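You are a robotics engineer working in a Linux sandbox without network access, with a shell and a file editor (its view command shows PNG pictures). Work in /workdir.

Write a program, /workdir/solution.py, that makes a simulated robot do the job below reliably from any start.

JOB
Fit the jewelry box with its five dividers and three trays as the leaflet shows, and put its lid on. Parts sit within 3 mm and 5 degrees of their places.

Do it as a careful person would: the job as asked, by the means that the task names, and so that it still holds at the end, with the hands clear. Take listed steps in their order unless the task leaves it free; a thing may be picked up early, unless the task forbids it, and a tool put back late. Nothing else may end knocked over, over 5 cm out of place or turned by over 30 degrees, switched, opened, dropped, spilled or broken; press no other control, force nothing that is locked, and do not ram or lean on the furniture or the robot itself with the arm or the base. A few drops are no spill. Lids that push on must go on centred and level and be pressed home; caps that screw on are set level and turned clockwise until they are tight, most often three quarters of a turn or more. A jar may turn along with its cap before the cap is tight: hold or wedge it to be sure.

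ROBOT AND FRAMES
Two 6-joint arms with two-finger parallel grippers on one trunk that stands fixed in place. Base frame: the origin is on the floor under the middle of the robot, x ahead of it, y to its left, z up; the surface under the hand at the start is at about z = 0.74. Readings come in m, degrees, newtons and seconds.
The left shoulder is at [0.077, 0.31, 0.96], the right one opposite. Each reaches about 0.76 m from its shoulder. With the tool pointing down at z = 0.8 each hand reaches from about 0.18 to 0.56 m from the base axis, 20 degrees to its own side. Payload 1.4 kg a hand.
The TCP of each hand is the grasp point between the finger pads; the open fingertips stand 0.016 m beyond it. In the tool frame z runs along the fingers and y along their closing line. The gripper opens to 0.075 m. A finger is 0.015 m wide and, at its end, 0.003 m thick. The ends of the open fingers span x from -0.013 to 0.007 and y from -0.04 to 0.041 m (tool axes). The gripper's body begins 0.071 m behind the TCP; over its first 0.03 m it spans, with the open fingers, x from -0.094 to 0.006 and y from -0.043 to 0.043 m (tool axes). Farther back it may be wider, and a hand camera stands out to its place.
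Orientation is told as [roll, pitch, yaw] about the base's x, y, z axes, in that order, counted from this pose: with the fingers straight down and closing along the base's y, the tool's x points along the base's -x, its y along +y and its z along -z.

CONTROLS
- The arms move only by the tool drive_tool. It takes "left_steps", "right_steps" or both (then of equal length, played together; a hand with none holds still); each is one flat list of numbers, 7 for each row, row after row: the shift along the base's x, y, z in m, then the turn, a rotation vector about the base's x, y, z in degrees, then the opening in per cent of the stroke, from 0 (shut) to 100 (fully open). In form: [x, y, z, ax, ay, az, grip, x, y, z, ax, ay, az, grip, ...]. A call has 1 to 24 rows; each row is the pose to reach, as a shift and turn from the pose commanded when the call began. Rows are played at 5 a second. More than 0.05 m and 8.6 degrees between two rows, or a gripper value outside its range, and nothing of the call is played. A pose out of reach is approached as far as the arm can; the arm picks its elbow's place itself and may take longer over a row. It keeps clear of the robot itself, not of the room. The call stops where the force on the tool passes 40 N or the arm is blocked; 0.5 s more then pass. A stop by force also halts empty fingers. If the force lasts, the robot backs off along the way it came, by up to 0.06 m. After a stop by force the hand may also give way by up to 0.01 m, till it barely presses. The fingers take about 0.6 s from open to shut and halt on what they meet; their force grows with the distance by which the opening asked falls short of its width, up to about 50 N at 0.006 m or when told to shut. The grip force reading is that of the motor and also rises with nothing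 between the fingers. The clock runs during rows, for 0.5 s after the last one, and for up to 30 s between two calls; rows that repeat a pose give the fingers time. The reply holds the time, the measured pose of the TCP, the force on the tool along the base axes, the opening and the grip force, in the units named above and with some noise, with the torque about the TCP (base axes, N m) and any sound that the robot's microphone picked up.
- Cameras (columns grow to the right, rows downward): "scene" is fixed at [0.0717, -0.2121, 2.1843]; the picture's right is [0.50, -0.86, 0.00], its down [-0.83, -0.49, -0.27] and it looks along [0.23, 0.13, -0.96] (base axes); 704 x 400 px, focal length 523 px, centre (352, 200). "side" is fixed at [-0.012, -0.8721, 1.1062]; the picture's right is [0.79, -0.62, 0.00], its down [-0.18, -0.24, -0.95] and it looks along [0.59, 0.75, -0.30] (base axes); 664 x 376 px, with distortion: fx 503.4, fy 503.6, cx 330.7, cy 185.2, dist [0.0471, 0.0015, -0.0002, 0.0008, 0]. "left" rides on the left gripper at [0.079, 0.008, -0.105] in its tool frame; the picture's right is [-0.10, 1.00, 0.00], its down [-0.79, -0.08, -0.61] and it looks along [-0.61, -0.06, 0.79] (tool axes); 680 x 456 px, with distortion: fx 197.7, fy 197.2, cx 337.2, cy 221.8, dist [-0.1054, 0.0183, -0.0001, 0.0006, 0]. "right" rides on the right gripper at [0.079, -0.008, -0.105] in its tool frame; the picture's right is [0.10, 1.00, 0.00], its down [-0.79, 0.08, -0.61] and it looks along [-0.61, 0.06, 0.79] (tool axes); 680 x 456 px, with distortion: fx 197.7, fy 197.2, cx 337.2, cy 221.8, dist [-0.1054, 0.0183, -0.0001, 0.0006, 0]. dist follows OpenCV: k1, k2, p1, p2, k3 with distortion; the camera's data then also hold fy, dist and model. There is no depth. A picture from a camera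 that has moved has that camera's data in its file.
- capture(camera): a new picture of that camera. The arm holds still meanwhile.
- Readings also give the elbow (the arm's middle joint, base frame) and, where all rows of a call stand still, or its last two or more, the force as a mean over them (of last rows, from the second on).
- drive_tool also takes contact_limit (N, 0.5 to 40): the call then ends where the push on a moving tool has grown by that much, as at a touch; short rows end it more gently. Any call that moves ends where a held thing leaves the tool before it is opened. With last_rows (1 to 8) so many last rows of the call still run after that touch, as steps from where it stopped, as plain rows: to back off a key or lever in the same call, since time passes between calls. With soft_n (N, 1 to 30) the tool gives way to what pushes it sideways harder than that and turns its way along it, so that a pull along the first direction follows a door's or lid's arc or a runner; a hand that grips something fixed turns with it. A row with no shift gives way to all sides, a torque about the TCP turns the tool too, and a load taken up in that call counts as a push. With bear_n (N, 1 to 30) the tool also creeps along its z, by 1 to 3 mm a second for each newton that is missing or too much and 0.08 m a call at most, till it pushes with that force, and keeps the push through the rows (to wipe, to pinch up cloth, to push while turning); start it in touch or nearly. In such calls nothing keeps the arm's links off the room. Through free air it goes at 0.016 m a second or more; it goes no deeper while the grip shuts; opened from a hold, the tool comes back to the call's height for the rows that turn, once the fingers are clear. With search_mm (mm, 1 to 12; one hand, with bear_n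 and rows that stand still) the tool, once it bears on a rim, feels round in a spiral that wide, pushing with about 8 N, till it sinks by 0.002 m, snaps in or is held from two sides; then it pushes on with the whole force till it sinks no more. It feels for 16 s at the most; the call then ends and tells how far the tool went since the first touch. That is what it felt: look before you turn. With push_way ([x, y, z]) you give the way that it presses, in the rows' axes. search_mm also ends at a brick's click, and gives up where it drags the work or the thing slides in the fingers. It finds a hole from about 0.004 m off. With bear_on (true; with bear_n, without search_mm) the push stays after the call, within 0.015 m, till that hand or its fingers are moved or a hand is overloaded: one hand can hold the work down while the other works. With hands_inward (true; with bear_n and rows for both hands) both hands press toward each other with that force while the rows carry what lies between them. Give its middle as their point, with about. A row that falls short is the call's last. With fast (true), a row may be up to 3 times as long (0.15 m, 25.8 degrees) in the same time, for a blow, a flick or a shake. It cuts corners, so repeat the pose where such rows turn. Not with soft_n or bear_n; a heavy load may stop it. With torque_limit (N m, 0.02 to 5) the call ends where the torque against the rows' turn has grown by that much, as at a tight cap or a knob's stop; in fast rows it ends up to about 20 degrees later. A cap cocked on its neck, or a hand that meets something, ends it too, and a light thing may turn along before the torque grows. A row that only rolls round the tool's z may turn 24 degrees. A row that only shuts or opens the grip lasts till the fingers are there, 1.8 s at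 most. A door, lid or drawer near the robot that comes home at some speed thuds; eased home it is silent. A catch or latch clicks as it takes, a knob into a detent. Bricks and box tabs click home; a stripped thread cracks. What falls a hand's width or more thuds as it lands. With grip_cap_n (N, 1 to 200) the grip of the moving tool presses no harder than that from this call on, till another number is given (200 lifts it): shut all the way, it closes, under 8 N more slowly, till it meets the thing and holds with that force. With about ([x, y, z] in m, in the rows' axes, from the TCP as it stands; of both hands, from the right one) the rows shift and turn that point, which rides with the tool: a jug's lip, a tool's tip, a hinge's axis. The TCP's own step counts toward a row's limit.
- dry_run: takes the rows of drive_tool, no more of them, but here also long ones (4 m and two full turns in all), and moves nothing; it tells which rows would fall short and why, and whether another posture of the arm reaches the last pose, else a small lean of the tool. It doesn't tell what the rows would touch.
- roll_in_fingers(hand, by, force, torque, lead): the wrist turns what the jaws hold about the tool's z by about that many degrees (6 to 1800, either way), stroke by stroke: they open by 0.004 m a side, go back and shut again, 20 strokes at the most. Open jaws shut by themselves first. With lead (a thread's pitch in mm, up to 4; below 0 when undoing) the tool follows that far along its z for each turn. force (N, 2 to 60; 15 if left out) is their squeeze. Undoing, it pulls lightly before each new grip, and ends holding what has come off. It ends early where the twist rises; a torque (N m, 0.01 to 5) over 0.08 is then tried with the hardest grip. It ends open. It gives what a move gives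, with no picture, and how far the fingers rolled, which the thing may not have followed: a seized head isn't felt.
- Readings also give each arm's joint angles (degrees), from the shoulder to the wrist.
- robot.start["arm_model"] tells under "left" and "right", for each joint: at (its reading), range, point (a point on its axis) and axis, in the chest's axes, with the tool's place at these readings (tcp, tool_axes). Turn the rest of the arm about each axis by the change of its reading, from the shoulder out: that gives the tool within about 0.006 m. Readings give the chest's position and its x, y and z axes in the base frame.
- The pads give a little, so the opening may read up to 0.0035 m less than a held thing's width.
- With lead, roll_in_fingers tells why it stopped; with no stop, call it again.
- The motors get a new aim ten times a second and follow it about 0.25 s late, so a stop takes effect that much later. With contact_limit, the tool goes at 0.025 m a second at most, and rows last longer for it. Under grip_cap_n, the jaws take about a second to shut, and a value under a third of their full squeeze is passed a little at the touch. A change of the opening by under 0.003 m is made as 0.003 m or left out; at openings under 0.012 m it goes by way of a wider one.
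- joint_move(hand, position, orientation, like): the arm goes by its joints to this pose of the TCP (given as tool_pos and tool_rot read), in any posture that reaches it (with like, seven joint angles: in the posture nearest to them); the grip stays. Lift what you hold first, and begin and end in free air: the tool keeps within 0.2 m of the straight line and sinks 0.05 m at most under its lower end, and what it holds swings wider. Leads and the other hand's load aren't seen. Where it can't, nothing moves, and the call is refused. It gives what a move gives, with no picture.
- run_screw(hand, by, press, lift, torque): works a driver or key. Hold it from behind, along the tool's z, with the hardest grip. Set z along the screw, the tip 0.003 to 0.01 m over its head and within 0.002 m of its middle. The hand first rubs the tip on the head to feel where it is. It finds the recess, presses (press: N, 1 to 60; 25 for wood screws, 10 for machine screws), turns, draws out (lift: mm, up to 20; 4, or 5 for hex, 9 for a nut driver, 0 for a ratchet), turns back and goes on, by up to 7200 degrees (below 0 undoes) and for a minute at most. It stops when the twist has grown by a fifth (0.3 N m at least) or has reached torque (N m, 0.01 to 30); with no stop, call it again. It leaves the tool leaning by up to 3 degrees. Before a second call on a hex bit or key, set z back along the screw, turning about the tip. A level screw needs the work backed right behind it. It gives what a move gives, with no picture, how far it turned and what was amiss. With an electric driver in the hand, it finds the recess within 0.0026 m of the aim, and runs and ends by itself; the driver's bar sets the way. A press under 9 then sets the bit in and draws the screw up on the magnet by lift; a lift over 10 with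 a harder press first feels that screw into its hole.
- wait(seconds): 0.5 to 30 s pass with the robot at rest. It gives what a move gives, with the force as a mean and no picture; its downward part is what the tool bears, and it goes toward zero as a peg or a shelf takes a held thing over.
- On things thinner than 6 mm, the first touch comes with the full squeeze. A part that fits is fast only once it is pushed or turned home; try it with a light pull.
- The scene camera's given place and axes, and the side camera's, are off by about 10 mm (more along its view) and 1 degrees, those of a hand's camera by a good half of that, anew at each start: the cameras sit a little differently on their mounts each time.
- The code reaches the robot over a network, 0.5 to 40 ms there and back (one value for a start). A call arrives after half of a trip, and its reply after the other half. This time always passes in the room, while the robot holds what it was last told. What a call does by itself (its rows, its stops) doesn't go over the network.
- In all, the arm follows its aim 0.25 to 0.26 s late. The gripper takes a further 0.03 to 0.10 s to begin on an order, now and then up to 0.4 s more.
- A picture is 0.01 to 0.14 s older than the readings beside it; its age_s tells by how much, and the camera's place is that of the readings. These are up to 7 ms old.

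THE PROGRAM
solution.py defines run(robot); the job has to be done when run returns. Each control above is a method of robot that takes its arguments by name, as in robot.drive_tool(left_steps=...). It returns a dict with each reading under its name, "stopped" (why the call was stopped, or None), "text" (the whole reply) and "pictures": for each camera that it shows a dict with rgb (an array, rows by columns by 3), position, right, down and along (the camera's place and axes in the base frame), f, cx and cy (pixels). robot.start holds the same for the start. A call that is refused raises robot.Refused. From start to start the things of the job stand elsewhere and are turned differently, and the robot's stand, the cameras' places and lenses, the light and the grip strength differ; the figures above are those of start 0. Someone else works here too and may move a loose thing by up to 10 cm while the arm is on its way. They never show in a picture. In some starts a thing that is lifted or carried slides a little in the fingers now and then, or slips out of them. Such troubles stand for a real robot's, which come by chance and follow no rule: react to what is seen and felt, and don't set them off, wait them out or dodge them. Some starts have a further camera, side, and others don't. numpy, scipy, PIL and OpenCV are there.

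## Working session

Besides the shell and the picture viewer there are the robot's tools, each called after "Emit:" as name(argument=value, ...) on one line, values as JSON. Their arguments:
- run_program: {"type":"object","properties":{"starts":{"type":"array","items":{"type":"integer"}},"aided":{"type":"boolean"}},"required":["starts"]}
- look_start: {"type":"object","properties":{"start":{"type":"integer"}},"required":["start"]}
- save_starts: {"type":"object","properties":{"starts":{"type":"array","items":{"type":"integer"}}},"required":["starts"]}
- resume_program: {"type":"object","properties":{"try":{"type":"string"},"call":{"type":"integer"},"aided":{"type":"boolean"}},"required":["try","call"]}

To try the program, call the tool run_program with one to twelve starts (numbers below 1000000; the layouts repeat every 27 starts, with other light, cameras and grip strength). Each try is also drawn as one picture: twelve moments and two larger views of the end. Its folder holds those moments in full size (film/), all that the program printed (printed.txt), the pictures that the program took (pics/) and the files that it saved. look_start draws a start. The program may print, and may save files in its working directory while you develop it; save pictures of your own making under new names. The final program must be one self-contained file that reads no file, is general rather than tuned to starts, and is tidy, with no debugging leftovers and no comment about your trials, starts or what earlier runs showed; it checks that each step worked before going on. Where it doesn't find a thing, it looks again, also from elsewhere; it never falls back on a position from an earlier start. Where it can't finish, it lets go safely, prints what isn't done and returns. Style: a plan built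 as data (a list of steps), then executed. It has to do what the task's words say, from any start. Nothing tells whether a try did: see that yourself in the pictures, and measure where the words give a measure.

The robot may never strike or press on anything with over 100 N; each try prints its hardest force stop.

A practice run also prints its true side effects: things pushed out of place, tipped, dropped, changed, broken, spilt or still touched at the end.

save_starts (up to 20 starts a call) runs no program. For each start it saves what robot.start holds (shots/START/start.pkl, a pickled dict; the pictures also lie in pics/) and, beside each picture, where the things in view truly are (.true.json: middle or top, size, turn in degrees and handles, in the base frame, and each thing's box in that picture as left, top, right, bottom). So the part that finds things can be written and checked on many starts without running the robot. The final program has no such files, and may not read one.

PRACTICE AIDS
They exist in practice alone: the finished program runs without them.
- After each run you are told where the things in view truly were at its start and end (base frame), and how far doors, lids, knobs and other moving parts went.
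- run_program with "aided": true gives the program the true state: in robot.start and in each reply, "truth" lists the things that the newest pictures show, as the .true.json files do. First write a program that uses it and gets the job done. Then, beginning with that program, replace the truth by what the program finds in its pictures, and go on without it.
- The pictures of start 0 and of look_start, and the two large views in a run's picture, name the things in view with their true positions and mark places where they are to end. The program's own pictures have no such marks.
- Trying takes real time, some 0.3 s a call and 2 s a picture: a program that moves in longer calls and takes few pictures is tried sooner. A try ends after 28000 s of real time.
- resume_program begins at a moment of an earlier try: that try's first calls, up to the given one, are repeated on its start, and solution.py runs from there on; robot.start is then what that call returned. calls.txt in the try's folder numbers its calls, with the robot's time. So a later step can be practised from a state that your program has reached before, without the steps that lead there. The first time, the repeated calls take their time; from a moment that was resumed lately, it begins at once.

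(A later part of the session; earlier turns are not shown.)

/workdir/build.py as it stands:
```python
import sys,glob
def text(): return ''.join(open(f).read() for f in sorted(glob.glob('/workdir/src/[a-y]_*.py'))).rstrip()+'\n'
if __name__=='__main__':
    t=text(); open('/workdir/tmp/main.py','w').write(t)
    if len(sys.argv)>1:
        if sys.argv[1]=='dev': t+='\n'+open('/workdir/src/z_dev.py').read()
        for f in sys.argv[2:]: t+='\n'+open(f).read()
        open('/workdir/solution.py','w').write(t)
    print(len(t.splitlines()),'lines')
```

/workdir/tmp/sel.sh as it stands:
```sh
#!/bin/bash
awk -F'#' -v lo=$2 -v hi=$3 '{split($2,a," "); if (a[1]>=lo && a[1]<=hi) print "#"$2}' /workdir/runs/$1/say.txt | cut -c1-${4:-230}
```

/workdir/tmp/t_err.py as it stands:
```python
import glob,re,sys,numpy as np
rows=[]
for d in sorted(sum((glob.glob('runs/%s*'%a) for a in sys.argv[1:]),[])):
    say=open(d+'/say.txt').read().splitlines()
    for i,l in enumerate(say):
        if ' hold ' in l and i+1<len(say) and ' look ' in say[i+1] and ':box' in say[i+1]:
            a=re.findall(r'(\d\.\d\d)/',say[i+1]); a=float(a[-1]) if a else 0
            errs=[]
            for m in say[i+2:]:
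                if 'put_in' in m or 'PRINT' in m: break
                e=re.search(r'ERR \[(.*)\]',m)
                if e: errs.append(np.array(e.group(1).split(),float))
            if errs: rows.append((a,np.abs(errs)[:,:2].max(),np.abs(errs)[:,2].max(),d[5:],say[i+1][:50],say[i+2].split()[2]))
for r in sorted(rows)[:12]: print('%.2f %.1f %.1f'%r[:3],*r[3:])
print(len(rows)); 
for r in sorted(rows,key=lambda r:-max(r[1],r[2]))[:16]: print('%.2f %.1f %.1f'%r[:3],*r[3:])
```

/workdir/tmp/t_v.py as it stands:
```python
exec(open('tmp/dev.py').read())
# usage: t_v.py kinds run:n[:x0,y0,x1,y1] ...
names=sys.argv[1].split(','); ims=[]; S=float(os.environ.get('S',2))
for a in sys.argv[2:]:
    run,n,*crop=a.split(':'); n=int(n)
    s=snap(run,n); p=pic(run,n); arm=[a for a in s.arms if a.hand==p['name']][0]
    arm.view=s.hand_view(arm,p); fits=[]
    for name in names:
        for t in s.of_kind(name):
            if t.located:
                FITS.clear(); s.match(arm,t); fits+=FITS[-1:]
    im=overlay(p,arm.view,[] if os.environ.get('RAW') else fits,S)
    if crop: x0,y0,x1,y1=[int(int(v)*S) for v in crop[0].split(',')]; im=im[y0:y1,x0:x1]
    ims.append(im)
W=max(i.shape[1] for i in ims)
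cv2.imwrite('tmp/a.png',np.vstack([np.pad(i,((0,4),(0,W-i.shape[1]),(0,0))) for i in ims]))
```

Emit:
run_program(starts=[57,60,66,68,70,72,73,74,75,77,78,80], aided=true)

```text
start 57: the program ran to its end; ended at 778 s after 814 calls; force stops 0; side effects: none; picture: runs/022_start57/film.png
truly, at the start (base frame, m): jewelry box middle [0.455, 0.001, 0.771], turned -109.0 degrees; long divider middle [0.54, 0.309, 0.763], turned -92.0 degrees; long divider middle [0.588, 0.307, 0.763], turned -92.0 degrees; short divider middle [0.396, 0.313, 0.763], turned -92.0 degrees; short divider middle [0.444, 0.311, 0.763], turned -92.0 degrees; short divider middle [0.492, 0.31, 0.763], turned -92.0 degrees; red-lined tray middle [0.333, -0.467, 0.756], turned -180.0 degrees; green-lined tray middle [0.355, -0.231, 0.758], turned 130.0 degrees; blue-lined tray middle [0.413, -0.346, 0.758], turned -85.0 degrees; jewelry box lid middle [0.597, -0.353, 0.766], turned 11.0 degrees; tray board middle [0.495, -0.34, 0.744], turned -85.0 degrees; divider board middle [0.516, 0.309, 0.749], turned -92.0 degrees
truly, at the end (base frame, m): jewelry box middle [0.399, 0.019, 0.771], turned -79.0 degrees; long divider middle [0.419, 0.023, 0.762], turned 101.0 degrees; long divider middle [0.379, 0.015, 0.762], turned -79.0 degrees; short divider middle [0.408, -0.025, 0.762], turned -169.0 degrees; short divider middle [0.399, 0.019, 0.762], turned -168.0 degrees; short divider middle [0.39, 0.063, 0.762], turned -169.0 degrees; red-lined tray middle [0.387, 0.078, 0.785], turned -79.0 degrees; green-lined tray middle [0.4, 0.018, 0.785], turned -79.0 degrees; blue-lined tray middle [0.411, -0.038, 0.785], turned -79.0 degrees; jewelry box lid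 middle [0.398, 0.019, 0.814], turned 101.0 degrees; tray board middle [0.495, -0.34, 0.744], turned -85.0 degrees; divider board middle [0.518, 0.309, 0.749], turned -92.0 degrees
#814 done
#814 end t=778 real=1016

start 60: the program ran to its end; ended at 866 s after 863 calls; force stops 0; side effects: none; picture: runs/022_start60/film.png
truly, at the start (base frame, m): jewelry box middle [0.488, -0.006, 0.771], turned -121.0 degrees; long divider middle [0.552, 0.321, 0.763], turned -89.0 degrees; long divider middle [0.6, 0.322, 0.763], turned -89.0 degrees; short divider middle [0.408, 0.318, 0.763], turned -89.0 degrees; short divider middle [0.456, 0.319, 0.763], turned -89.0 degrees; short divider middle [0.504, 0.32, 0.763], turned -89.0 degrees; red-lined tray middle [0.444, -0.518, 0.749], turned -90.0 degrees; green-lined tray middle [0.325, -0.179, 0.754], turned 95.0 degrees; blue-lined tray middle [0.394, -0.328, 0.758], turned 74.0 degrees; jewelry box lid middle [0.691, -0.357, 0.765], turned -161.0 degrees; tray board middle [0.522, -0.314, 0.744], turned -90.0 degrees; divider board middle [0.528, 0.32, 0.749], turned -89.0 degrees
truly, at the end (base frame, m): jewelry box middle [0.4, 0.017, 0.771], turned -103.0 degrees; long divider middle [0.421, 0.013, 0.762], turned 77.0 degrees; long divider middle [0.381, 0.022, 0.762], turned 77.0 degrees; short divider middle [0.391, -0.027, 0.762], turned 167.0 degrees; short divider middle [0.401, 0.017, 0.762], turned 167.0 degrees; short divider middle [0.411, 0.061, 0.762], turned 167.0 degrees; red-lined tray middle [0.414, 0.074, 0.785], turned 77.0 degrees; green-lined tray middle [0.401, 0.017, 0.785], turned 77.0 degrees; blue-lined tray middle [0.388, -0.041, 0.785], turned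 77.0 degrees; jewelry box lid middle [0.401, 0.017, 0.814], turned -103.0 degrees; divider board middle [0.529, 0.32, 0.749], turned -89.0 degrees; tray board middle [0.522, -0.314, 0.744], turned -90.0 degrees
#496 put the red tray on the left: the red is not where it was
#863 done
#863 end t=866 real=1114

start 66: the program ran to its end; ended at 898 s after 915 calls; force stops 0; side effects: none; picture: runs/022_start66/film.png
truly, at the start (base frame, m): jewelry box middle [0.519, 0.024, 0.771], turned -72.0 degrees; long divider middle [0.567, 0.363, 0.763], turned -92.0 degrees; long divider middle [0.615, 0.362, 0.763], turned -92.0 degrees; short divider middle [0.423, 0.367, 0.763], turned -92.0 degrees; short divider middle [0.471, 0.366, 0.763], turned -92.0 degrees; short divider middle [0.519, 0.365, 0.763], turned -92.0 degrees; red-lined tray middle [0.379, -0.391, 0.758], turned 158.0 degrees; green-lined tray middle [0.298, -0.089, 0.749], turned 178.0 degrees; blue-lined tray middle [0.417, -0.268, 0.758], turned -93.0 degrees; jewelry box lid middle [0.572, -0.256, 0.766], turned 79.0 degrees; tray board middle [0.499, -0.273, 0.744], turned -93.0 degrees; divider board middle [0.543, 0.364, 0.749], turned -92.0 degrees
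truly, at the end (base frame, m): jewelry box middle [0.442, 0.041, 0.771], turned -100.0 degrees; long divider middle [0.462, 0.038, 0.762], turned -100.0 degrees; long divider middle [0.422, 0.045, 0.762], turned -100.0 degrees; short divider middle [0.435, -0.003, 0.762], turned 170.0 degrees; short divider middle [0.443, 0.042, 0.762], turned 170.0 degrees; short divider middle [0.45, 0.086, 0.762], turned 170.0 degrees; red-lined tray middle [0.453, 0.1, 0.785], turned -100.0 degrees; green-lined tray middle [0.443, 0.042, 0.785], turned 80.0 degrees; blue-lined tray middle [0.432, -0.016, 0.785], turned -100.0 degrees; jewelry box lid middle [0.442, 0.042, 0.814], turned 80.0 degrees; tray board middle [0.499, -0.273, 0.744], turned -93.0 degrees; divider board middle [0.545, 0.364, 0.749], turned -92.0 degrees
#915 done
#915 end t=898 real=1181

start 68: the program ran to its end; ended at 770 s after 823 calls; force stops 0; side effects: none; picture: runs/022_start68/film.png
truly, at the start (base frame, m): jewelry box middle [0.472, 0.084, 0.771], turned -74.0 degrees; long divider middle [0.545, 0.4, 0.763], turned -96.0 degrees; long divider middle [0.593, 0.396, 0.763], turned -96.0 degrees; short divider middle [0.402, 0.415, 0.763], turned -96.0 degrees; short divider middle [0.45, 0.41, 0.763], turned -96.0 degrees; short divider middle [0.498, 0.405, 0.763], turned -96.0 degrees; red-lined tray middle [0.375, -0.406, 0.756], turned 143.0 degrees; green-lined tray middle [0.376, -0.119, 0.758], turned -139.0 degrees; blue-lined tray middle [0.518, -0.105, 0.758], turned -53.0 degrees; jewelry box lid middle [0.64, -0.267, 0.766], turned -4.0 degrees; divider board middle [0.521, 0.403, 0.749], turned -96.0 degrees; tray board middle [0.494, -0.229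, 0.744], turned -82.0 degrees
truly, at the end (base frame, m): jewelry box middle [0.364, 0.071, 0.771], turned -78.0 degrees; long divider middle [0.384, 0.076, 0.762], turned 102.0 degrees; long divider middle [0.344, 0.067, 0.762], turned -78.0 degrees; short divider middle [0.373, 0.027, 0.762], turned -168.0 degrees; short divider middle [0.364, 0.072, 0.762], turned -168.0 degrees; short divider middle [0.355, 0.115, 0.762], turned -168.0 degrees; red-lined tray middle [0.352, 0.129, 0.785], turned -78.0 degrees; green-lined tray middle [0.364, 0.072, 0.785], turned -78.0 degrees; blue-lined tray middle [0.377, 0.013, 0.785], turned -78.0 degrees; jewelry box lid middle [0.364, 0.072, 0.814], turned 102.0 degrees; divider board middle [0.522, 0.403, 0.749], turned -96.0 degrees; tray board middle [0.494, -0.229, 0.744], turned -82.0 degrees
#823 done
#823 end t=770 real=1033

start 70: the program ran to its end; ended at 858 s after 847 calls; force stops 0; side effects: none; picture: runs/022_start70/film.png
truly, at the start (base frame, m): jewelry box middle [0.519, -0.004, 0.771], turned -123.0 degrees; long divider middle [0.539, 0.312, 0.763], turned -85.0 degrees; long divider middle [0.587, 0.316, 0.763], turned -85.0 degrees; short divider middle [0.396, 0.3, 0.763], turned -85.0 degrees; short divider middle [0.443, 0.304, 0.763], turned -85.0 degrees; short divider middle [0.491, 0.308, 0.763], turned -85.0 degrees; red-lined tray middle [0.49, -0.434, 0.758], turned -62.0 degrees; green-lined tray middle [0.294, -0.125, 0.749], turned -5.0 degrees; blue-lined tray middle [0.497, -0.23, 0.758], turned 154.0 degrees; jewelry box lid middle [0.682, -0.36, 0.766], turned -168.0 degrees; divider board middle [0.515, 0.31, 0.749], turned -85.0 degrees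; tray board middle [0.538, -0.336, 0.744], turned -89.0 degrees
truly, at the end (base frame, m): jewelry box middle [0.403, 0.045, 0.771], turned -80.0 degrees; long divider middle [0.423, 0.048, 0.762], turned 100.0 degrees; long divider middle [0.383, 0.041, 0.762], turned 100.0 degrees; short divider middle [0.411, 0.0, 0.762], turned -170.0 degrees; short divider middle [0.403, 0.045, 0.762], turned -170.0 degrees; short divider middle [0.395, 0.089, 0.762], turned -170.0 degrees; red-lined tray middle [0.392, 0.103, 0.785], turned 100.0 degrees; green-lined tray middle [0.403, 0.045, 0.785], turned -81.0 degrees; blue-lined tray middle [0.413, -0.014, 0.785], turned -81.0 degrees; jewelry box lid middle [0.402, 0.045, 0.814], turned -80.0 degrees; divider board middle [0.515, 0.31, 0.749], turned -85.0 degrees; tray board middle [0.538, -0.336, 0.744], turned -89.0 degrees
#847 done
#847 end t=858 real=1108

start 72: the program ran to its end; ended at 979 s after 992 calls; force stops 0; side effects: none; picture: runs/022_start72/film.png
truly, at the start (base frame, m): jewelry box middle [0.445, 0.078, 0.771], turned -67.0 degrees; long divider middle [0.562, 0.388, 0.763], turned -92.0 degrees; long divider middle [0.61, 0.386, 0.763], turned -92.0 degrees; short divider middle [0.418, 0.392, 0.763], turned -92.0 degrees; short divider middle [0.466, 0.391, 0.763], turned -92.0 degrees; short divider middle [0.514, 0.389, 0.763], turned -92.0 degrees; red-lined tray middle [0.407, -0.301, 0.758], turned 71.0 degrees; green-lined tray middle [0.418, -0.099, 0.757], turned 100.0 degrees; blue-lined tray middle [0.441, -0.423, 0.754], turned 110.0 degrees; jewelry box lid middle [0.657, -0.309, 0.766], turned -73.0 degrees; tray board middle [0.519, -0.236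, 0.744], turned -84.0 degrees; divider board middle [0.538, 0.388, 0.749], turned -92.0 degrees
truly, at the end (base frame, m): jewelry box middle [0.382, 0.048, 0.771], turned -77.0 degrees; long divider middle [0.402, 0.053, 0.762], turned -77.0 degrees; long divider middle [0.362, 0.044, 0.762], turned -77.0 degrees; short divider middle [0.392, 0.005, 0.762], turned -167.0 degrees; short divider middle [0.383, 0.048, 0.762], turned -167.0 degrees; short divider middle [0.372, 0.093, 0.762], turned -167.0 degrees; red-lined tray middle [0.369, 0.106, 0.785], turned 103.0 degrees; green-lined tray middle [0.381, 0.049, 0.785], turned 103.0 degrees; blue-lined tray middle [0.395, -0.008, 0.785], turned -77.0 degrees; jewelry box lid middle [0.382, 0.049, 0.814], turned -77.0 degrees; divider board middle [0.539, 0.388, 0.749], turned -92.0 degrees
#772 put the lid on: the box does not show where it should
#904 put the lid on: the box does not show where it should
#992 done
#992 end t=979 real=1246

start 73: the program ran to its end; ended at 783 s after 793 calls; force stops 0; side effects: none; picture: runs/022_start73/film.png
truly, at the start (base frame, m): jewelry box middle [0.518, -0.023, 0.771], turned -117.0 degrees; long divider middle [0.543, 0.306, 0.763], turned -85.0 degrees; long divider middle [0.59, 0.31, 0.763], turned -85.0 degrees; short divider middle [0.399, 0.295, 0.763], turned -85.0 degrees; short divider middle [0.447, 0.299, 0.763], turned -85.0 degrees; short divider middle [0.495, 0.302, 0.763], turned -85.0 degrees; red-lined tray middle [0.416, -0.443, 0.758], turned 27.0 degrees; green-lined tray middle [0.295, -0.189, 0.754], turned 51.0 degrees; blue-lined tray middle [0.414, -0.327, 0.758], turned -94.0 degrees; jewelry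 box lid middle [0.575, -0.338, 0.766], turned -94.0 degrees; divider board middle [0.519, 0.304, 0.749], turned -85.0 degrees; tray board middle [0.495, -0.333, 0.744], turned -94.0 degrees
truly, at the end (base frame, m): jewelry box middle [0.402, 0.005, 0.771], turned -101.0 degrees; long divider middle [0.422, 0.001, 0.762], turned 79.0 degrees; long divider middle [0.382, 0.009, 0.762], turned 79.0 degrees; short divider middle [0.393, -0.039, 0.762], turned 169.0 degrees; short divider middle [0.402, 0.006, 0.762], turned 169.0 degrees; short divider middle [0.41, 0.05, 0.762], turned 169.0 degrees; red-lined tray middle [0.413, 0.064, 0.785], turned 79.0 degrees; green-lined tray middle [0.402, 0.005, 0.785], turned 79.0 degrees; blue-lined tray middle [0.391, -0.053, 0.785], turned -101.0 degrees; jewelry box lid middle [0.402, 0.006, 0.814], turned -101.0 degrees; tray board middle [0.495, -0.333, 0.744], turned -94.0 degrees; divider board middle [0.52, 0.305, 0.749], turned -85.0 degrees
#793 done
#793 end t=783 real=1001

start 74: the program ran to its end; ended at 821 s after 811 calls; force stops 0; side effects: none; picture: runs/022_start74/film.png
truly, at the start (base frame, m): jewelry box middle [0.447, 0.097, 0.771], turned -116.0 degrees; long divider middle [0.546, 0.407, 0.763], turned -82.0 degrees; long divider middle [0.593, 0.414, 0.763], turned -82.0 degrees; short divider middle [0.403, 0.386, 0.763], turned -82.0 degrees; short divider middle [0.451, 0.393, 0.763], turned -82.0 degrees; short divider middle [0.498, 0.4, 0.763], turned -82.0 degrees; red-lined tray middle [0.446, -0.41, 0.754], turned -112.0 degrees; green-lined tray middle [0.643, 0.004, 0.749], turned 162.0 degrees; blue-lined tray middle [0.431, -0.283, 0.758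], turned 78.0 degrees; jewelry box lid middle [0.658, -0.303, 0.766], turned -64.0 degrees; tray board middle [0.545, -0.233, 0.744], turned -91.0 degrees; divider board middle [0.522, 0.404, 0.749], turned -82.0 degrees
truly, at the end (base frame, m): jewelry box middle [0.385, 0.05, 0.771], turned -103.0 degrees; long divider middle [0.405, 0.045, 0.762], turned 77.0 degrees; long divider middle [0.365, 0.054, 0.762], turned 77.0 degrees; short divider middle [0.375, 0.006, 0.762], turned 167.0 degrees; short divider middle [0.385, 0.05, 0.762], turned 167.0 degrees; short divider middle [0.394, 0.094, 0.762], turned 167.0 degrees; red-lined tray middle [0.397, 0.107, 0.785], turned -103.0 degrees; green-lined tray middle [0.384, 0.05, 0.785], turned 77.0 degrees; blue-lined tray middle [0.372, -0.008, 0.785], turned 77.0 degrees; jewelry box lid middle [0.385, 0.05, 0.814], turned 77.0 degrees; divider board middle [0.524, 0.404, 0.749], turned -82.0 degrees
#811 done
#811 end t=821 real=1052

start 75: the program ran to its end; ended at 800 s after 805 calls; force stops 0; side effects: none; picture: runs/022_start75/film.png
truly, at the start (base frame, m): jewelry box middle [0.488, 0.072, 0.771], turned -90.0 degrees; long divider middle [0.541, 0.397, 0.763], turned -101.0 degrees; long divider middle [0.588, 0.388, 0.763], turned -101.0 degrees; short divider middle [0.399, 0.425, 0.763], turned -101.0 degrees; short divider middle [0.446, 0.416, 0.763], turned -101.0 degrees; short divider middle [0.493, 0.406, 0.763], turned -101.0 degrees; red-lined tray middle [0.473, -0.412, 0.755], turned 3.0 degrees; green-lined tray middle [0.344, -0.106, 0.758], turned 74.0 degrees; blue-lined tray middle [0.411, -0.27, 0.758], turned -61.0 degrees; jewelry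 box lid middle [0.595, -0.22, 0.766], turned -83.0 degrees; tray board middle [0.516, -0.23, 0.744], turned -83.0 degrees; divider board middle [0.517, 0.402, 0.749], turned -101.0 degrees
truly, at the end (base frame, m): jewelry box middle [0.371, 0.049, 0.771], turned -92.0 degrees; long divider middle [0.392, 0.048, 0.762], turned 88.0 degrees; long divider middle [0.351, 0.049, 0.762], turned -92.0 degrees; short divider middle [0.37, 0.004, 0.762], turned 179.0 degrees; short divider middle [0.371, 0.049, 0.762], turned 178.0 degrees; short divider middle [0.373, 0.094, 0.762], turned 178.0 degrees; red-lined tray middle [0.374, 0.108, 0.785], turned 89.0 degrees; green-lined tray middle [0.372, 0.049, 0.785], turned 88.0 degrees; blue-lined tray middle [0.369, -0.011, 0.785], turned 88.0 degrees; jewelry box lid middle [0.371, 0.049, 0.814], turned -91.0 degrees; divider board middle [0.517, 0.402, 0.749], turned -101.0 degrees
#805 done
#805 end t=800 real=1039

start 77: the program ran to its end; ended at 800 s after 787 calls; force stops 0; side effects: none; picture: runs/022_start77/film.png
truly, at the start (base frame, m): jewelry box middle [0.459, -0.042, 0.771], turned -65.0 degrees; long divider middle [0.557, 0.261, 0.763], turned -84.0 degrees; long divider middle [0.605, 0.266, 0.763], turned -84.0 degrees; short divider middle [0.414, 0.245, 0.763], turned -84.0 degrees; short divider middle [0.462, 0.25, 0.763], turned -84.0 degrees; short divider middle [0.509, 0.255, 0.763], turned -84.0 degrees; red-lined tray middle [0.632, -0.227, 0.758], turned 79.0 degrees; green-lined tray middle [0.369, -0.22, 0.758], turned -85.0 degrees; blue-lined tray middle [0.434, -0.345, 0.758], turned -95.0 degrees; jewelry box lid middle [0.632, -0.433, 0.766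], turned -91.0 degrees; divider board middle [0.533, 0.258, 0.749], turned -84.0 degrees; tray board middle [0.516, -0.352, 0.744], turned -95.0 degrees
truly, at the end (base frame, m): jewelry box middle [0.359, -0.007, 0.771], turned -101.0 degrees; long divider middle [0.379, -0.011, 0.762], turned 79.0 degrees; long divider middle [0.338, -0.003, 0.762], turned 79.0 degrees; short divider middle [0.35, -0.051, 0.762], turned 169.0 degrees; short divider middle [0.359, -0.007, 0.762], turned 169.0 degrees; short divider middle [0.367, 0.037, 0.762], turned 169.0 degrees; red-lined tray middle [0.371, 0.051, 0.785], turned 79.0 degrees; green-lined tray middle [0.359, -0.007, 0.785], turned -101.0 degrees; blue-lined tray middle [0.347, -0.065, 0.785], turned -101.0 degrees; jewelry box lid middle [0.359, -0.007, 0.814], turned -101.0 degrees; tray board middle [0.516, -0.352, 0.744], turned -95.0 degrees; divider board middle [0.534, 0.258, 0.749], turned -84.0 degrees
#485 put the red tray on the left: the red is not where it was
#787 done
#787 end t=800 real=1019

start 78: the program ran to its end; ended at 777 s after 822 calls; force stops 0; side effects: none; picture: runs/022_start78/film.png
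truly, at the start (base frame, m): jewelry box middle [0.466, 0.037, 0.771], turned -97.0 degrees; long divider middle [0.544, 0.347, 0.763], turned -100.0 degrees; long divider middle [0.591, 0.339, 0.763], turned -100.0 degrees; short divider middle [0.402, 0.371, 0.763], turned -100.0 degrees; short divider middle [0.449, 0.363, 0.763], turned -100.0 degrees; short divider middle [0.496, 0.355, 0.763], turned -100.0 degrees; red-lined tray middle [0.395, -0.401, 0.758], turned 178.0 degrees; green-lined tray middle [0.413, -0.119, 0.755], turned 89.0 degrees; blue-lined tray middle [0.415, -0.276, 0.758], turned -92.0 degrees; jewelry box lid middle [0.573, -0.253, 0.766], turned 79.0 degrees; divider board middle [0.52, 0.351, 0.749], turned -100.0 degrees; tray board middle [0.497, -0.28, 0.744], turned -92.0 degrees
truly, at the end (base frame, m): jewelry box middle [0.367, 0.052, 0.771], turned -91.0 degrees; long divider middle [0.388, 0.052, 0.762], turned 89.0 degrees; long divider middle [0.347, 0.052, 0.762], turned -91.0 degrees; short divider middle [0.367, 0.007, 0.762], turned 179.0 degrees; short divider middle [0.367, 0.052, 0.762], turned 179.0 degrees; short divider middle [0.368, 0.097, 0.762], turned 179.0 degrees; red-lined tray middle [0.369, 0.112, 0.785], turned -91.0 degrees; green-lined tray middle [0.367, 0.051, 0.785], turned 89.0 degrees; blue-lined tray middle [0.366, -0.007, 0.785], turned -91.0 degrees; jewelry box lid middle [0.367, 0.052, 0.814], turned 89.0 degrees; divider board middle [0.521, 0.351, 0.749], turned -100.0 degrees; tray board middle [0.497, -0.28, 0.744], turned -92.0 degrees
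#822 done
#822 end t=777 real=1022

start 80: the program ran to its end; ended at 838 s after 850 calls; force stops 0; side effects: none; picture: runs/022_start80/film.png
truly, at the start (base frame, m): jewelry box middle [0.48, 0.145, 0.771], turned -109.0 degrees; long divider middle [0.565, 0.462, 0.763], turned -92.0 degrees; long divider middle [0.613, 0.461, 0.763], turned -92.0 degrees; short divider middle [0.422, 0.467, 0.763], turned -92.0 degrees; short divider middle [0.47, 0.466, 0.763], turned -92.0 degrees; short divider middle [0.518, 0.464, 0.763], turned -92.0 degrees; red-lined tray middle [0.463, -0.182, 0.758], turned 152.0 degrees; green-lined tray middle [0.322, -0.074, 0.749], turned -174.0 degrees; blue-lined tray middle [0.572, -0.036, 0.758], turned 113.0 degrees; jewelry box lid middle [0.668, -0.206, 0.766], turned 8.0 degrees; divider board middle [0.541, 0.463, 0.749], turned -92.0 degrees; tray board middle [0.543, -0.15, 0.744], turned -89.0 degrees
truly, at the end (base frame, m): jewelry box middle [0.371, 0.117, 0.771], turned -101.0 degrees; long divider middle [0.391, 0.113, 0.762], turned -101.0 degrees; long divider middle [0.351, 0.122, 0.762], turned -101.0 degrees; short divider middle [0.362, 0.073, 0.762], turned 169.0 degrees; short divider middle [0.371, 0.117, 0.762], turned 169.0 degrees; short divider middle [0.379, 0.162, 0.762], turned 169.0 degrees; red-lined tray middle [0.382, 0.176, 0.785], turned -101.0 degrees; green-lined tray middle [0.371, 0.117, 0.785], turned 79.0 degrees; blue-lined tray middle [0.36, 0.059, 0.785], turned 79.0 degrees; jewelry box lid middle [0.371, 0.117, 0.814], turned 79.0 degrees; divider board middle [0.544, 0.463, 0.749], turned -92.0 degrees
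#651 put the blue tray on the right: the blue is not where it was
#850 done
#850 end t=838 real=1103
```

```bash
cd /workdir; tmp/sel.sh 022_start72 730 1000 250 | grep -v "^#[0-9]* *lower True"; python tmp/t_err.py 022
```

```text
#734 watch L:box 0.95/458/s0 R:box 0.96/334/s2 R:blue 0.93/272/s0 L:blue 0.97/200/s0 rel [-0.9 -0.8  0.1 -0.2 -0.4  0.3] ERR [0.2 0.4 0.1]
#734 truth [('long ', -0.4, 20.6, 22.0, 0), ('long ', -0.6, -20.4, 22.0, 0), ('short', 45.1, -0.2, 22.0, 0), ('short', 0.2, 1.0, 22.0, 0), ('short', -45.9, 1.4, 22.0, 0), ('red-l', -59.2, 1.4, 45.0, 0), ('green', -1.0, 0.2, 45.0, 0), ('blue-', 58.2, 
#734 ==== put_in ('lid', 0, 0, 0) t=690 real=906
#734 approach lid right pitch 30 roll 0 w 60.0 cost 3.0 [ 665.5 -308.4  746. ] 107
#737 look R:lid 0.87/377/s0
#740 look R:lid 0.85/357/s1
#751 look R:lid 0.78/314/s0
#752 gripped w 59.6 miss [-2.3  0.   1.5  0.  -0.3  0.1] err [ 6.8 -1.4 -2.6  0.4 -1.  -0.5]
#756 look R:lid 0.82/290/s0
#756 hold [ 1.9 -0.  -1.2  0.1  0.4 -0.1] w 59.6
#759 look L:box 0.82/384/s1
#764 watch R:lid 0.85/278/s1 L:box 0.62/215/s0>0.70/215/s0 L:lid 0.99/196/s0 rel [ 1.4 -9.7 24.1 -2.5 -0.8  0.7] ERR [ 1.  -0.7  1. ]
#772 watch R:lid 0.85/267/s0 L:boxX0.50/210/s0>0.59/186/s0 L:lid 0.93/195/s2 rel [ 1.5 -1.1 14.9 -0.  -0.4 -0.2] ERR [ 1.6 -0.2 -0.1]
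#772 PRINT put the lid on: the box does not show where it should
#777 survey box(389,48,-77) board(547,390,88) board(525,-235,95)
#777 ==== put_in ('lid', 0, 0, 0) t=746 real=975
#780 look L:box 0.84/396/s1
#785 watch R:lid 0.85/284/s0 L:box 0.79/175/s0 L:lid 0.90/205/s0 rel [-0.6 -7.8 28.3 -2.4 -0.8  0.7] ERR [-1.5 -0.8  2.3]
#794 watch R:lid 0.86/244/s1 L:box 0.63/168/s0>0.65/168/s0 L:lid 1.00/177/s0 rel [ 0.4  0.3 13.3  0.1  0.  -0.1] ERR [-0.8 -0.5  2.3]
#800 watch R:lid 0.91/292/s0 L:box 0.78/130/s1 L:lid 1.00/172/s0 rel [ 0.5 -0.1  8.  -0.1  0.1 -0.1] ERR [-0.7 -0.8  2. ]
#809    lower False 9 0.9,1.5,5.1|-0.2 f0.4 ; 0.7,1.1,4.9|-0.2 f1.8 ; 0.7,1.3,4.7|-0.2 f3.0 ; 0.7,1.2,4.7|-0.2 f4.1 ; 0.5,1.1,4.6|-0.2 f2.1 ; 0.6,1.1,4.4|-0.2 f3.1 ; 0.6,1.1,4.3|-0.2 f3.8 F [-3.8 -1.4  2.3]
#812 watch R:lid 0.89/289/s0 L:box 0.74/132/s1 L:lid 1.00/176/s0 rel [ 0.5  0.8  4.   0.3 -0.1 -0.2] ERR [ 0.3 -0.3  2. ]
#822 watch R:lid 0.87/288/s0 L:box 0.64/172/s0>0.67/155/s0 L:lid 0.97/176/s0 rel [-0.1 -1.4 12.9 -0.5  0.1 -0. ] ERR [0.4 0.7 1.9]
#827 watch R:lid 0.88/291/s0 L:box 0.79/132/s0 L:lid 1.00/175/s1 rel [-0.3 -1.3  8.8 -0.   0.3 -0. ] ERR [ 0.1 -0.4  1.8]
#831    lower False 4 4.9,-0.6,11.3|0.2 f0.4 ; 4.3,0.7,10.5|0.4 f2.7 F [0.8 0.4 0.8]
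#841    lower False 10 -1.4,-0.8,2.8|-0.5 f0.1 ; -1.4,-0.8,1.9|-0.4 f1.3 ; -0.4,-0.1,1.5|-0.3 f3.4 ; -0.3,-0.0,1.6|-0.3 f2.7 ; -0.4,0.2,1.8|-0.2 f3.8 ; -0.4,0.2,1.9|-0.2 f4.3 ; -0.3,0.1,1.8|-0.1 f4.2 F [-1.4  0.7  2.5]
#844 watch R:lid 0.83/253/s2 L:box 0.89/83/s0 L:lid 1.00/130/s0 rel [-1.  -0.8  2.1 -0.9 -0.  -0.3] ERR [-0.  -0.7  2.1]
#850 watch R:lid 0.87/287/s0 L:box 0.70/155/s0>0.68/154/s0 L:lid 0.99/185/s2 rel [ 3.2 -5.1 13.5 -1.3 -0.5  0.1] ERR [-1.3 -1.7  2.5]
#859 watch R:lid 0.84/292/s0 L:box 0.86/116/s1 L:lid 0.96/173/s2 rel [ 0.5  0.4  8.5 -0.   0.4 -0.3] ERR [ 0.2 -1.5  2.5]
#868    lower False 9 0.0,0.2,5.6|0.1 f2.7 ; 0.1,0.3,5.5|0.1 f1.8 ; 1.1,1.1,4.7|-0.1 f3.0 ; 0.5,0.8,4.6|0.0 f2.4 ; 1.0,0.9,4.2|-0.0 f3.9 ; 1.1,1.1,3.9|-0.0 f4.6 ; 1.4,1.4,4.1|-0.2 f5.3 F [-2.4 -0.9  3.1]
#871 watch R:lid 0.83/291/s0 L:box 0.84/114/s0 L:lid 0.98/174/s1 rel [ 0.9  1.5  3.9  0.4 -0.5 -0.2] ERR [ 0.2 -0.6  0.9]
#880 watch R:lid 0.84/285/s0 L:box 0.70/154/s0>0.70/154/s0 L:lid 0.97/177/s0 rel [ 2.3 -3.6 13.7 -0.7 -0.6 -0.1] ERR [ 0.7 -1.   1.7]
#887 watch R:lid 0.85/293/s0 L:box 0.88/116/s1 L:lid 0.97/171/s0 rel [-0.7 -0.4  8.7  0.1  0.3 -0.1] ERR [ 0.3 -0.6  1.7]
#890    lower False 3 4.9,-1.4,11.8|0.2 f0.5 ; 5.5,-1.0,11.0|0.1 f2.4 F [0.6 1.1 0.4]
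#901    lower False 11 -3.4,-1.6,5.9|-0.1 f1.1 ; -3.6,-0.3,5.3|-0.1 f3.7 ; -3.5,-0.2,5.3|-0.1 f5.5 ; -3.3,-0.0,5.3|-0.0 f4.6 ; -3.2,0.1,5.6|-0.1 f1.2 ; -3.1,0.1,5.2|-0.1 f1.5 ; -3.3,-0.3,4.9|0.0 f4.8 F [-2.  -0.3  3.7]
#904 watch R:lid 0.83/289/s4 L:boxX0.50/120/s6>0.51/120/s1 L:lid 1.00/157/s1 rel [-3.7 -0.2  5.2 -1.2  1.  -0.1] ERR [-0.2  0.4  1.2]
#904 PRINT put the lid on: the box does not show where it should
#909 survey box(389,49,-76) board(547,390,88) board(525,-235,96)
#909 ==== put_in ('lid', 0, 0, 0) t=882 real=1147
#913 look L:box 0.97/415/s2
#918 watch R:lid 0.79/289/s0 L:box 0.88/209/s1 L:lid 0.97/213/s0 rel [ 5.3 -7.4 24.1 -1.2 -0.7  0.8] ERR [0.7 0.2 0. ]
#926 watch R:lid 0.83/250/s0 L:box 0.71/188/s1>0.72/188/s1 L:lid 0.98/230/s0 rel [ 0.2 -1.1 13.3 -0.3  0.2  0. ] ERR [ 0.5 -0.   0.3]
#933 watch R:lid 0.83/293/s0 L:box 0.89/141/s1 L:lid 0.97/233/s0 rel [ 0.4  0.4  7.6  0.1  0.1 -0.1] ERR [ 1.4  0.2 -0.4]
#941    lower False 8 0.2,0.1,5.3|-0.1 f0.7 ; -0.3,0.1,3.3|-0.1 f2.9 ; 0.1,0.5,3.3|-0.1 f2.0 ; -0.0,0.4,3.2|-0.1 f4.6 ; -0.0,0.4,3.1|-0.1 f3.5 ; -0.0,0.4,3.1|-0.1 f4.1 ; -0.1,0.3,3.2|-0.1 f4.0 F [-0.2 -1.7  1.8]
#944 watch R:lid 0.83/294/s0 L:box 0.92/90/s0 L:lid 1.00/191/s1 rel [-0.2  0.7  3.5  0.  -0.  -0.1] ERR [ 0.6 -0.5 -0.5]
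#953 watch R:lid 0.82/273/s0 L:box 0.73/189/s1 L:lid 0.99/230/s0 rel [ 1.4 -1.3 13.9 -0.2 -0.1 -0. ] ERR [ 1.6 -0.3 -0.1]
#959 watch R:lid 0.80/288/s0 L:box 0.87/142/s0 L:lid 1.00/229/s0 rel [-0.4 -0.5  8.7  0.1  0.2  0.1] ERR [ 0.9  0.2 -0.3]
#965    lower False 6 4.3,2.7,10.1|0.1 f0.9 ; 4.0,3.0,8.8|0.1 f2.8 F [-2.1 -1.6 -0.1]
#973    lower False 8 -0.5,-0.4,3.0|-0.1 f3.2 ; -0.2,0.1,2.9|-0.1 f2.4 ; -0.5,0.1,2.6|-0.2 f4.7 ; -0.4,-0.1,1.8|-0.1 f5.7 ; -0.6,0.0,1.8|-0.0 f0.2 ; -0.7,-0.3,1.7|-0.0 f3.5 ; -0.7,-0.3,1.6|-0.0 f3.1 F [-0.1 -1.7  0.2]
#976 watch R:lid 0.85/229/s4 L:box 0.91/89/s0 L:lid 0.98/189/s1 rel [-0.1 -0.3  1.8 -1.   0.   0. ] ERR [ 0.9 -0.2 -0.2]
#977    lower False 1 -0.2,-0.3,1.4|0.0 f4.5 F [-1.4 -3.6  1.6]
#980 watch R:lid 0.83/293/s0 L:box 0.90/91/s0 L:lid 0.95/197/s0 rel [-0.1 -0.2  1.6 -1.1  0.  -0. ] ERR [ 0.9 -0.1 -0.4]
#987 watch L:lid 0.81/302/s1 R:box 0.99/146/s2 R:lid 0.93/246/s1 L:box 0.91/89/s0 rel [-0.3  0.2  0.  -0.3  0.4  0. ] ERR [0.8 0.1 0. ]
#987 truth [('long ', -0.4, 20.6, 22.0, 0), ('long ', -0.6, -20.4, 22.0, 0), ('short', 44.1, 0.1, 22.0, 0), ('short', 0.2, 1.0, 22.0, 0), ('short', -46.1, 0.4, 22.0, 0), ('red-l', -59.4, 0.4, 45.0, 0), ('green', -1.2, -0.7, 45.0, 0), ('blue-', 57.5, 
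#992 PRINT done
#992 PRINT end t=979 real=1246
0.74 0.5 1.1 022_start66 #151 look R:box 0.74/494/s7 R:box
0.74 0.6 0.7 022_start66 #710 look R:box 0.74/440/s11 R:box
0.76 0.9 0.6 022_start80 #580 look R:box 0.76/372/s4 L:green
0.76 2.6 3.0 022_start70 #739 look L:box 0.76/474/s1 R:lid
0.79 1.4 0.6 022_start70 #503 look L:box 0.79/485/s0 R:red
0.81 0.6 0.5 022_start77 #64 look R:box 0.81/485/s0 L:long
0.82 0.8 0.2 022_start77 #232 look R:box 0.82/494/s0 L:short
0.82 1.6 1.0 022_start72 #759 look L:box 0.82/384/s1 R:lid
0.85 0.6 0.9 022_start77 #148 look R:box 0.85/491/s0 L:long
0.85 1.1 0.5 022_start74 #238 look R:box 0.85/484/s1 L:short
0.86 1.3 1.0 022_start60 #157 look R:box 0.86/472/s3 L:long
0.87 0.5 0.6 022_start74 #65 look R:box 0.87/487/s2 L:long
108
0.95 9.6 4.2 022_start66 #524 look L:box 0.95/418/s5 R:red
0.76 2.6 3.0 022_start70 #739 look L:box 0.76/474/s1 R:lid
0.95 2.6 0.8 022_start57 #764 look L:box 0.95/462/s2 R:lid
1.00 2.5 0.7 022_start73 #746 look L:box 1.00/394/s0 R:lid
0.91 2.3 0.9 022_start68 #748 look L:box 0.91/399/s1 R:lid
0.89 0.8 2.0 022_start72 #434 look R:box 0.89/570/s0 L:short
0.98 1.8 0.7 022_start60 #786 look L:box 0.98/489/s2 R:lid
0.97 1.8 0.8 022_start74 #518 look L:box 0.97/406/s1 R:red
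0.97 1.8 1.3 022_start80 #803 look L:box 0.97/493/s0 R:lid
0.82 1.6 1.0 022_start72 #759 look L:box 0.82/384/s1 R:lid
0.97 1.5 0.4 022_start70 #66 look R:box 0.97/502/s1 L:long
0.99 1.5 0.6 022_start78 #742 look L:box 0.99/506/s0 R:lid
0.94 1.4 0.5 022_start57 #536 look L:box 0.94/479/s7 R:red
0.79 1.4 0.6 022_start70 #503 look L:box 0.79/485/s0 R:red
1.00 0.9 1.4 022_start77 #740 look L:box 1.00/409/s0 R:lid
0.97 1.3 0.8 022_start57 #178 look R:box 0.97/438/s1 L:long
```

```bash
cd /workdir; python build.py >/dev/null; tmp/sel.sh 022_start66 495 640 250 | grep -v "^#[0-9]* *lower True" | cut -c1-220; S=3 python tmp/t_v.py box 022_start72:771:150,0,680,230 022_start72:903:150,0,680,230
```

```text
#495 watch R:box 0.86/440/s0 L:box 0.84/454/s1 L:short 1.00/67/s0 R:short?- rel [-0.3 -0.   0.2  0.   0.1 -0.2] ERR [0.3 0.9 0. ]
#495 truth [('long ', 0.5, 20.4, 22.0, 0), ('long ', -0.5, -20.4, 22.0, 0), ('short', 44.5, 0.7, 22.0, 0), ('short', -0.0, 0.0, 22.0, 0), ('short', -45.5, -0.9, 22.0, 0)]
#495 ==== put_in ('red', -59.5, 0, 0, (3, 0)) t=487 real=665
#495 approach red right pitch 25 roll 0 w 6.0 cost 1.0 [ 378.2 -387.8  745.1] 158
#499 look R:red 0.77/302/s14 R:blue 0.99/309/s2
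#501 look R:red 0.98/385/s0 R:blue 0.99/304/s0
#504 look R:red 0.98/392/s1 R:blue 0.99/274/s0
#516 look R:red 0.95/372/s1 R:blue 0.99/220/s0
#517 gripped w 4.7 miss [-1.8 -2.2  2.   0.2 -0.2  0. ] err [ 2.1  5.  -9.8  0.7  4.9 -0.6]
#521 look R:red 0.93/345/s0
#521 hold [ 1.1  0.2 -1.4 -0.4 -0.   0. ] w 4.7
#524 look L:box 0.95/418/s5
#529 watch R:red 0.91/350/s0 L:box 0.96/360/s0 R:box?0.64/203/s18 L:red 0.91/122/s5 rel [12.5  5.1 52.2  1.3 -1.  -1.5] ERR [-7.  -9.4  3.2]
#539 watch R:red 0.87/348/s0 L:box 0.97/344/s1 R:box?0.68/178/s32 L:red?0.67/86/s2 rel [ 3.9  0.1 34.2  0.  -0.2 -0. ] ERR [-7.2 -9.6  4.2]
#546 watch R:red 0.87/345/s0 L:box 0.98/340/s0 R:box?0.67/174/s32 L:red 0.74/89/s3 rel [ 5.   2.4 30.2  0.3 -0.2  0. ] ERR [-6.  -8.4  3.2]
#557    lower False 11 -0.1,2.2,28.7|0.1 f4.5 ; 0.6,1.6,29.2|0.2 f-0.7 ; 0.4,1.2,29.2|0.2 f0.6 ; 0.4,0.9,28.1|0.3 f2.5 ; 0.5,0.9,27.3|0.2 f7.3 ; 0.7,1.8,27.8|0.2 f1.8 ; 0.7,2.1,27.3|0.2 f6.5 F [1.5 1.1 7.1]
#560 watch R:red 0.65/348/s8>0.87/347/s3 L:box 0.99/305/s0 R:box?0.71/168/s26 L:red 0.78/67/s2 rel [ 0.7  4.8 26.5  2.1  1.5  0.1] ERR [-4.8 -6.4  2.5]
#571 watch R:red 0.87/352/s10 L:box 0.96/343/s0 R:box?0.68/172/s18 L:red 0.80/84/s1 rel [ 4.4 -1.2 33.1 -0.7 -0.6 -0.1] ERR [-4.7 -5.4  3. ]
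#576 watch R:red 0.87/351/s0 L:box 0.97/339/s0 R:box?0.64/170/s28 L:red 0.85/102/s1 rel [ 3.1 -0.6 29.8 -0.1 -0.1 -0.1] ERR [-4.8 -5.7  2.8]
#585    lower False 9 3.1,0.2,29.6|-0.1 f0.1 ; 3.1,0.6,29.4|-0.1 f1.5 ; 2.3,-0.0,29.2|-0.1 f1.4 ; 2.6,0.7,27.4|-0.1 f7.7 ; 1.9,0.4,27.4|-0.1 f7.4 ; 1.3,-0.0,27.6|-0.0 f5.4 ; 1.1,0.3,27.9|0.1 f3.8 F [2.3 1.3 3.6]
#588 watch R:red 0.87/352/s5 L:box 0.98/306/s0 R:box?0.68/167/s23 L:red?0.67/64/s2 rel [ 1.   0.2 27.7  0.3  0.6  0. ] ERR [-3.5 -6.4  2.7]
#596 watch R:red 0.89/350/s6 L:box 0.97/344/s1 R:box?0.70/170/s12 L:red 0.77/84/s2 rel [ 4.9 -1.5 33.4 -0.6 -0.6 -0. ] ERR [-3.4 -4.5  2.4]
#602 watch R:red 0.87/353/s4 L:box 0.97/341/s0 R:box?0.71/168/s15 L:red?0.67/90/s2 rel [ 3.9  0.1 30.1 -0.2 -0.1 -0.1] ERR [-2.9 -4.8  2.1]
#609    lower False 7 3.6,-0.0,30.1|-0.1 f-0.6 ; 2.7,0.4,29.4|-0.0 f2.5 ; 2.4,-0.1,28.9|0.0 f3.9 ; 2.1,-0.2,28.6|0.0 f3.1 ; 2.1,-0.1,28.6|0.0 f3.0 ; 2.4,0.3,28.6|0.0 f3.4 ; 2.4,0.4,28.6|0.0 f3.1 F [2.1 2.  2.6]
#612 watch R:red 0.89/352/s0 L:box 0.98/338/s0 R:box?0.67/164/s16 L:red 0.86/108/s2 rel [ 2.6  2.4 28.1  0.2  0.5 -0. ] ERR [-3.  -3.3  2.1]
#623 watch R:red 0.88/354/s3 L:box 0.97/342/s0 R:box?0.70/169/s9 L:red 0.81/94/s0 rel [ 4.8  1.2 31.5  0.  -0.5 -0. ] ERR [-3.1 -3.9  1.5]
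#628 watch R:red 0.88/354/s0 L:box 0.97/341/s0 R:box?0.69/167/s11 L:red 0.77/88/s1 rel [ 4.8  2.1 28.5  0.  -0.3 -0.1] ERR [-2.1 -2.8  1.5]
#636    lower False 8 3.5,2.0,28.0|-0.1 f0.3 ; 3.2,1.8,26.8|-0.1 f2.7 ; 3.6,2.8,27.1|-0.2 f1.4 ; 2.9,2.3,26.5|-0.1 f6.0 ; 2.2,1.8,26.2|-0.1 f2.7 ; 2.1,1.8,26.4|-0.0 f2.6 ; 1.9,1.7,26.3|-0.1 f5.3 F [3.3 1.  4.5]
#639 watch R:red 0.88/351/s1 L:box 0.98/306/s0 R:box?0.67/163/s15 L:red?0.70/63/s2 rel [ 1.6  1.7 26.3  0.4  0.4 -0.1] ERR [-3.  -3.9  0.3]
```

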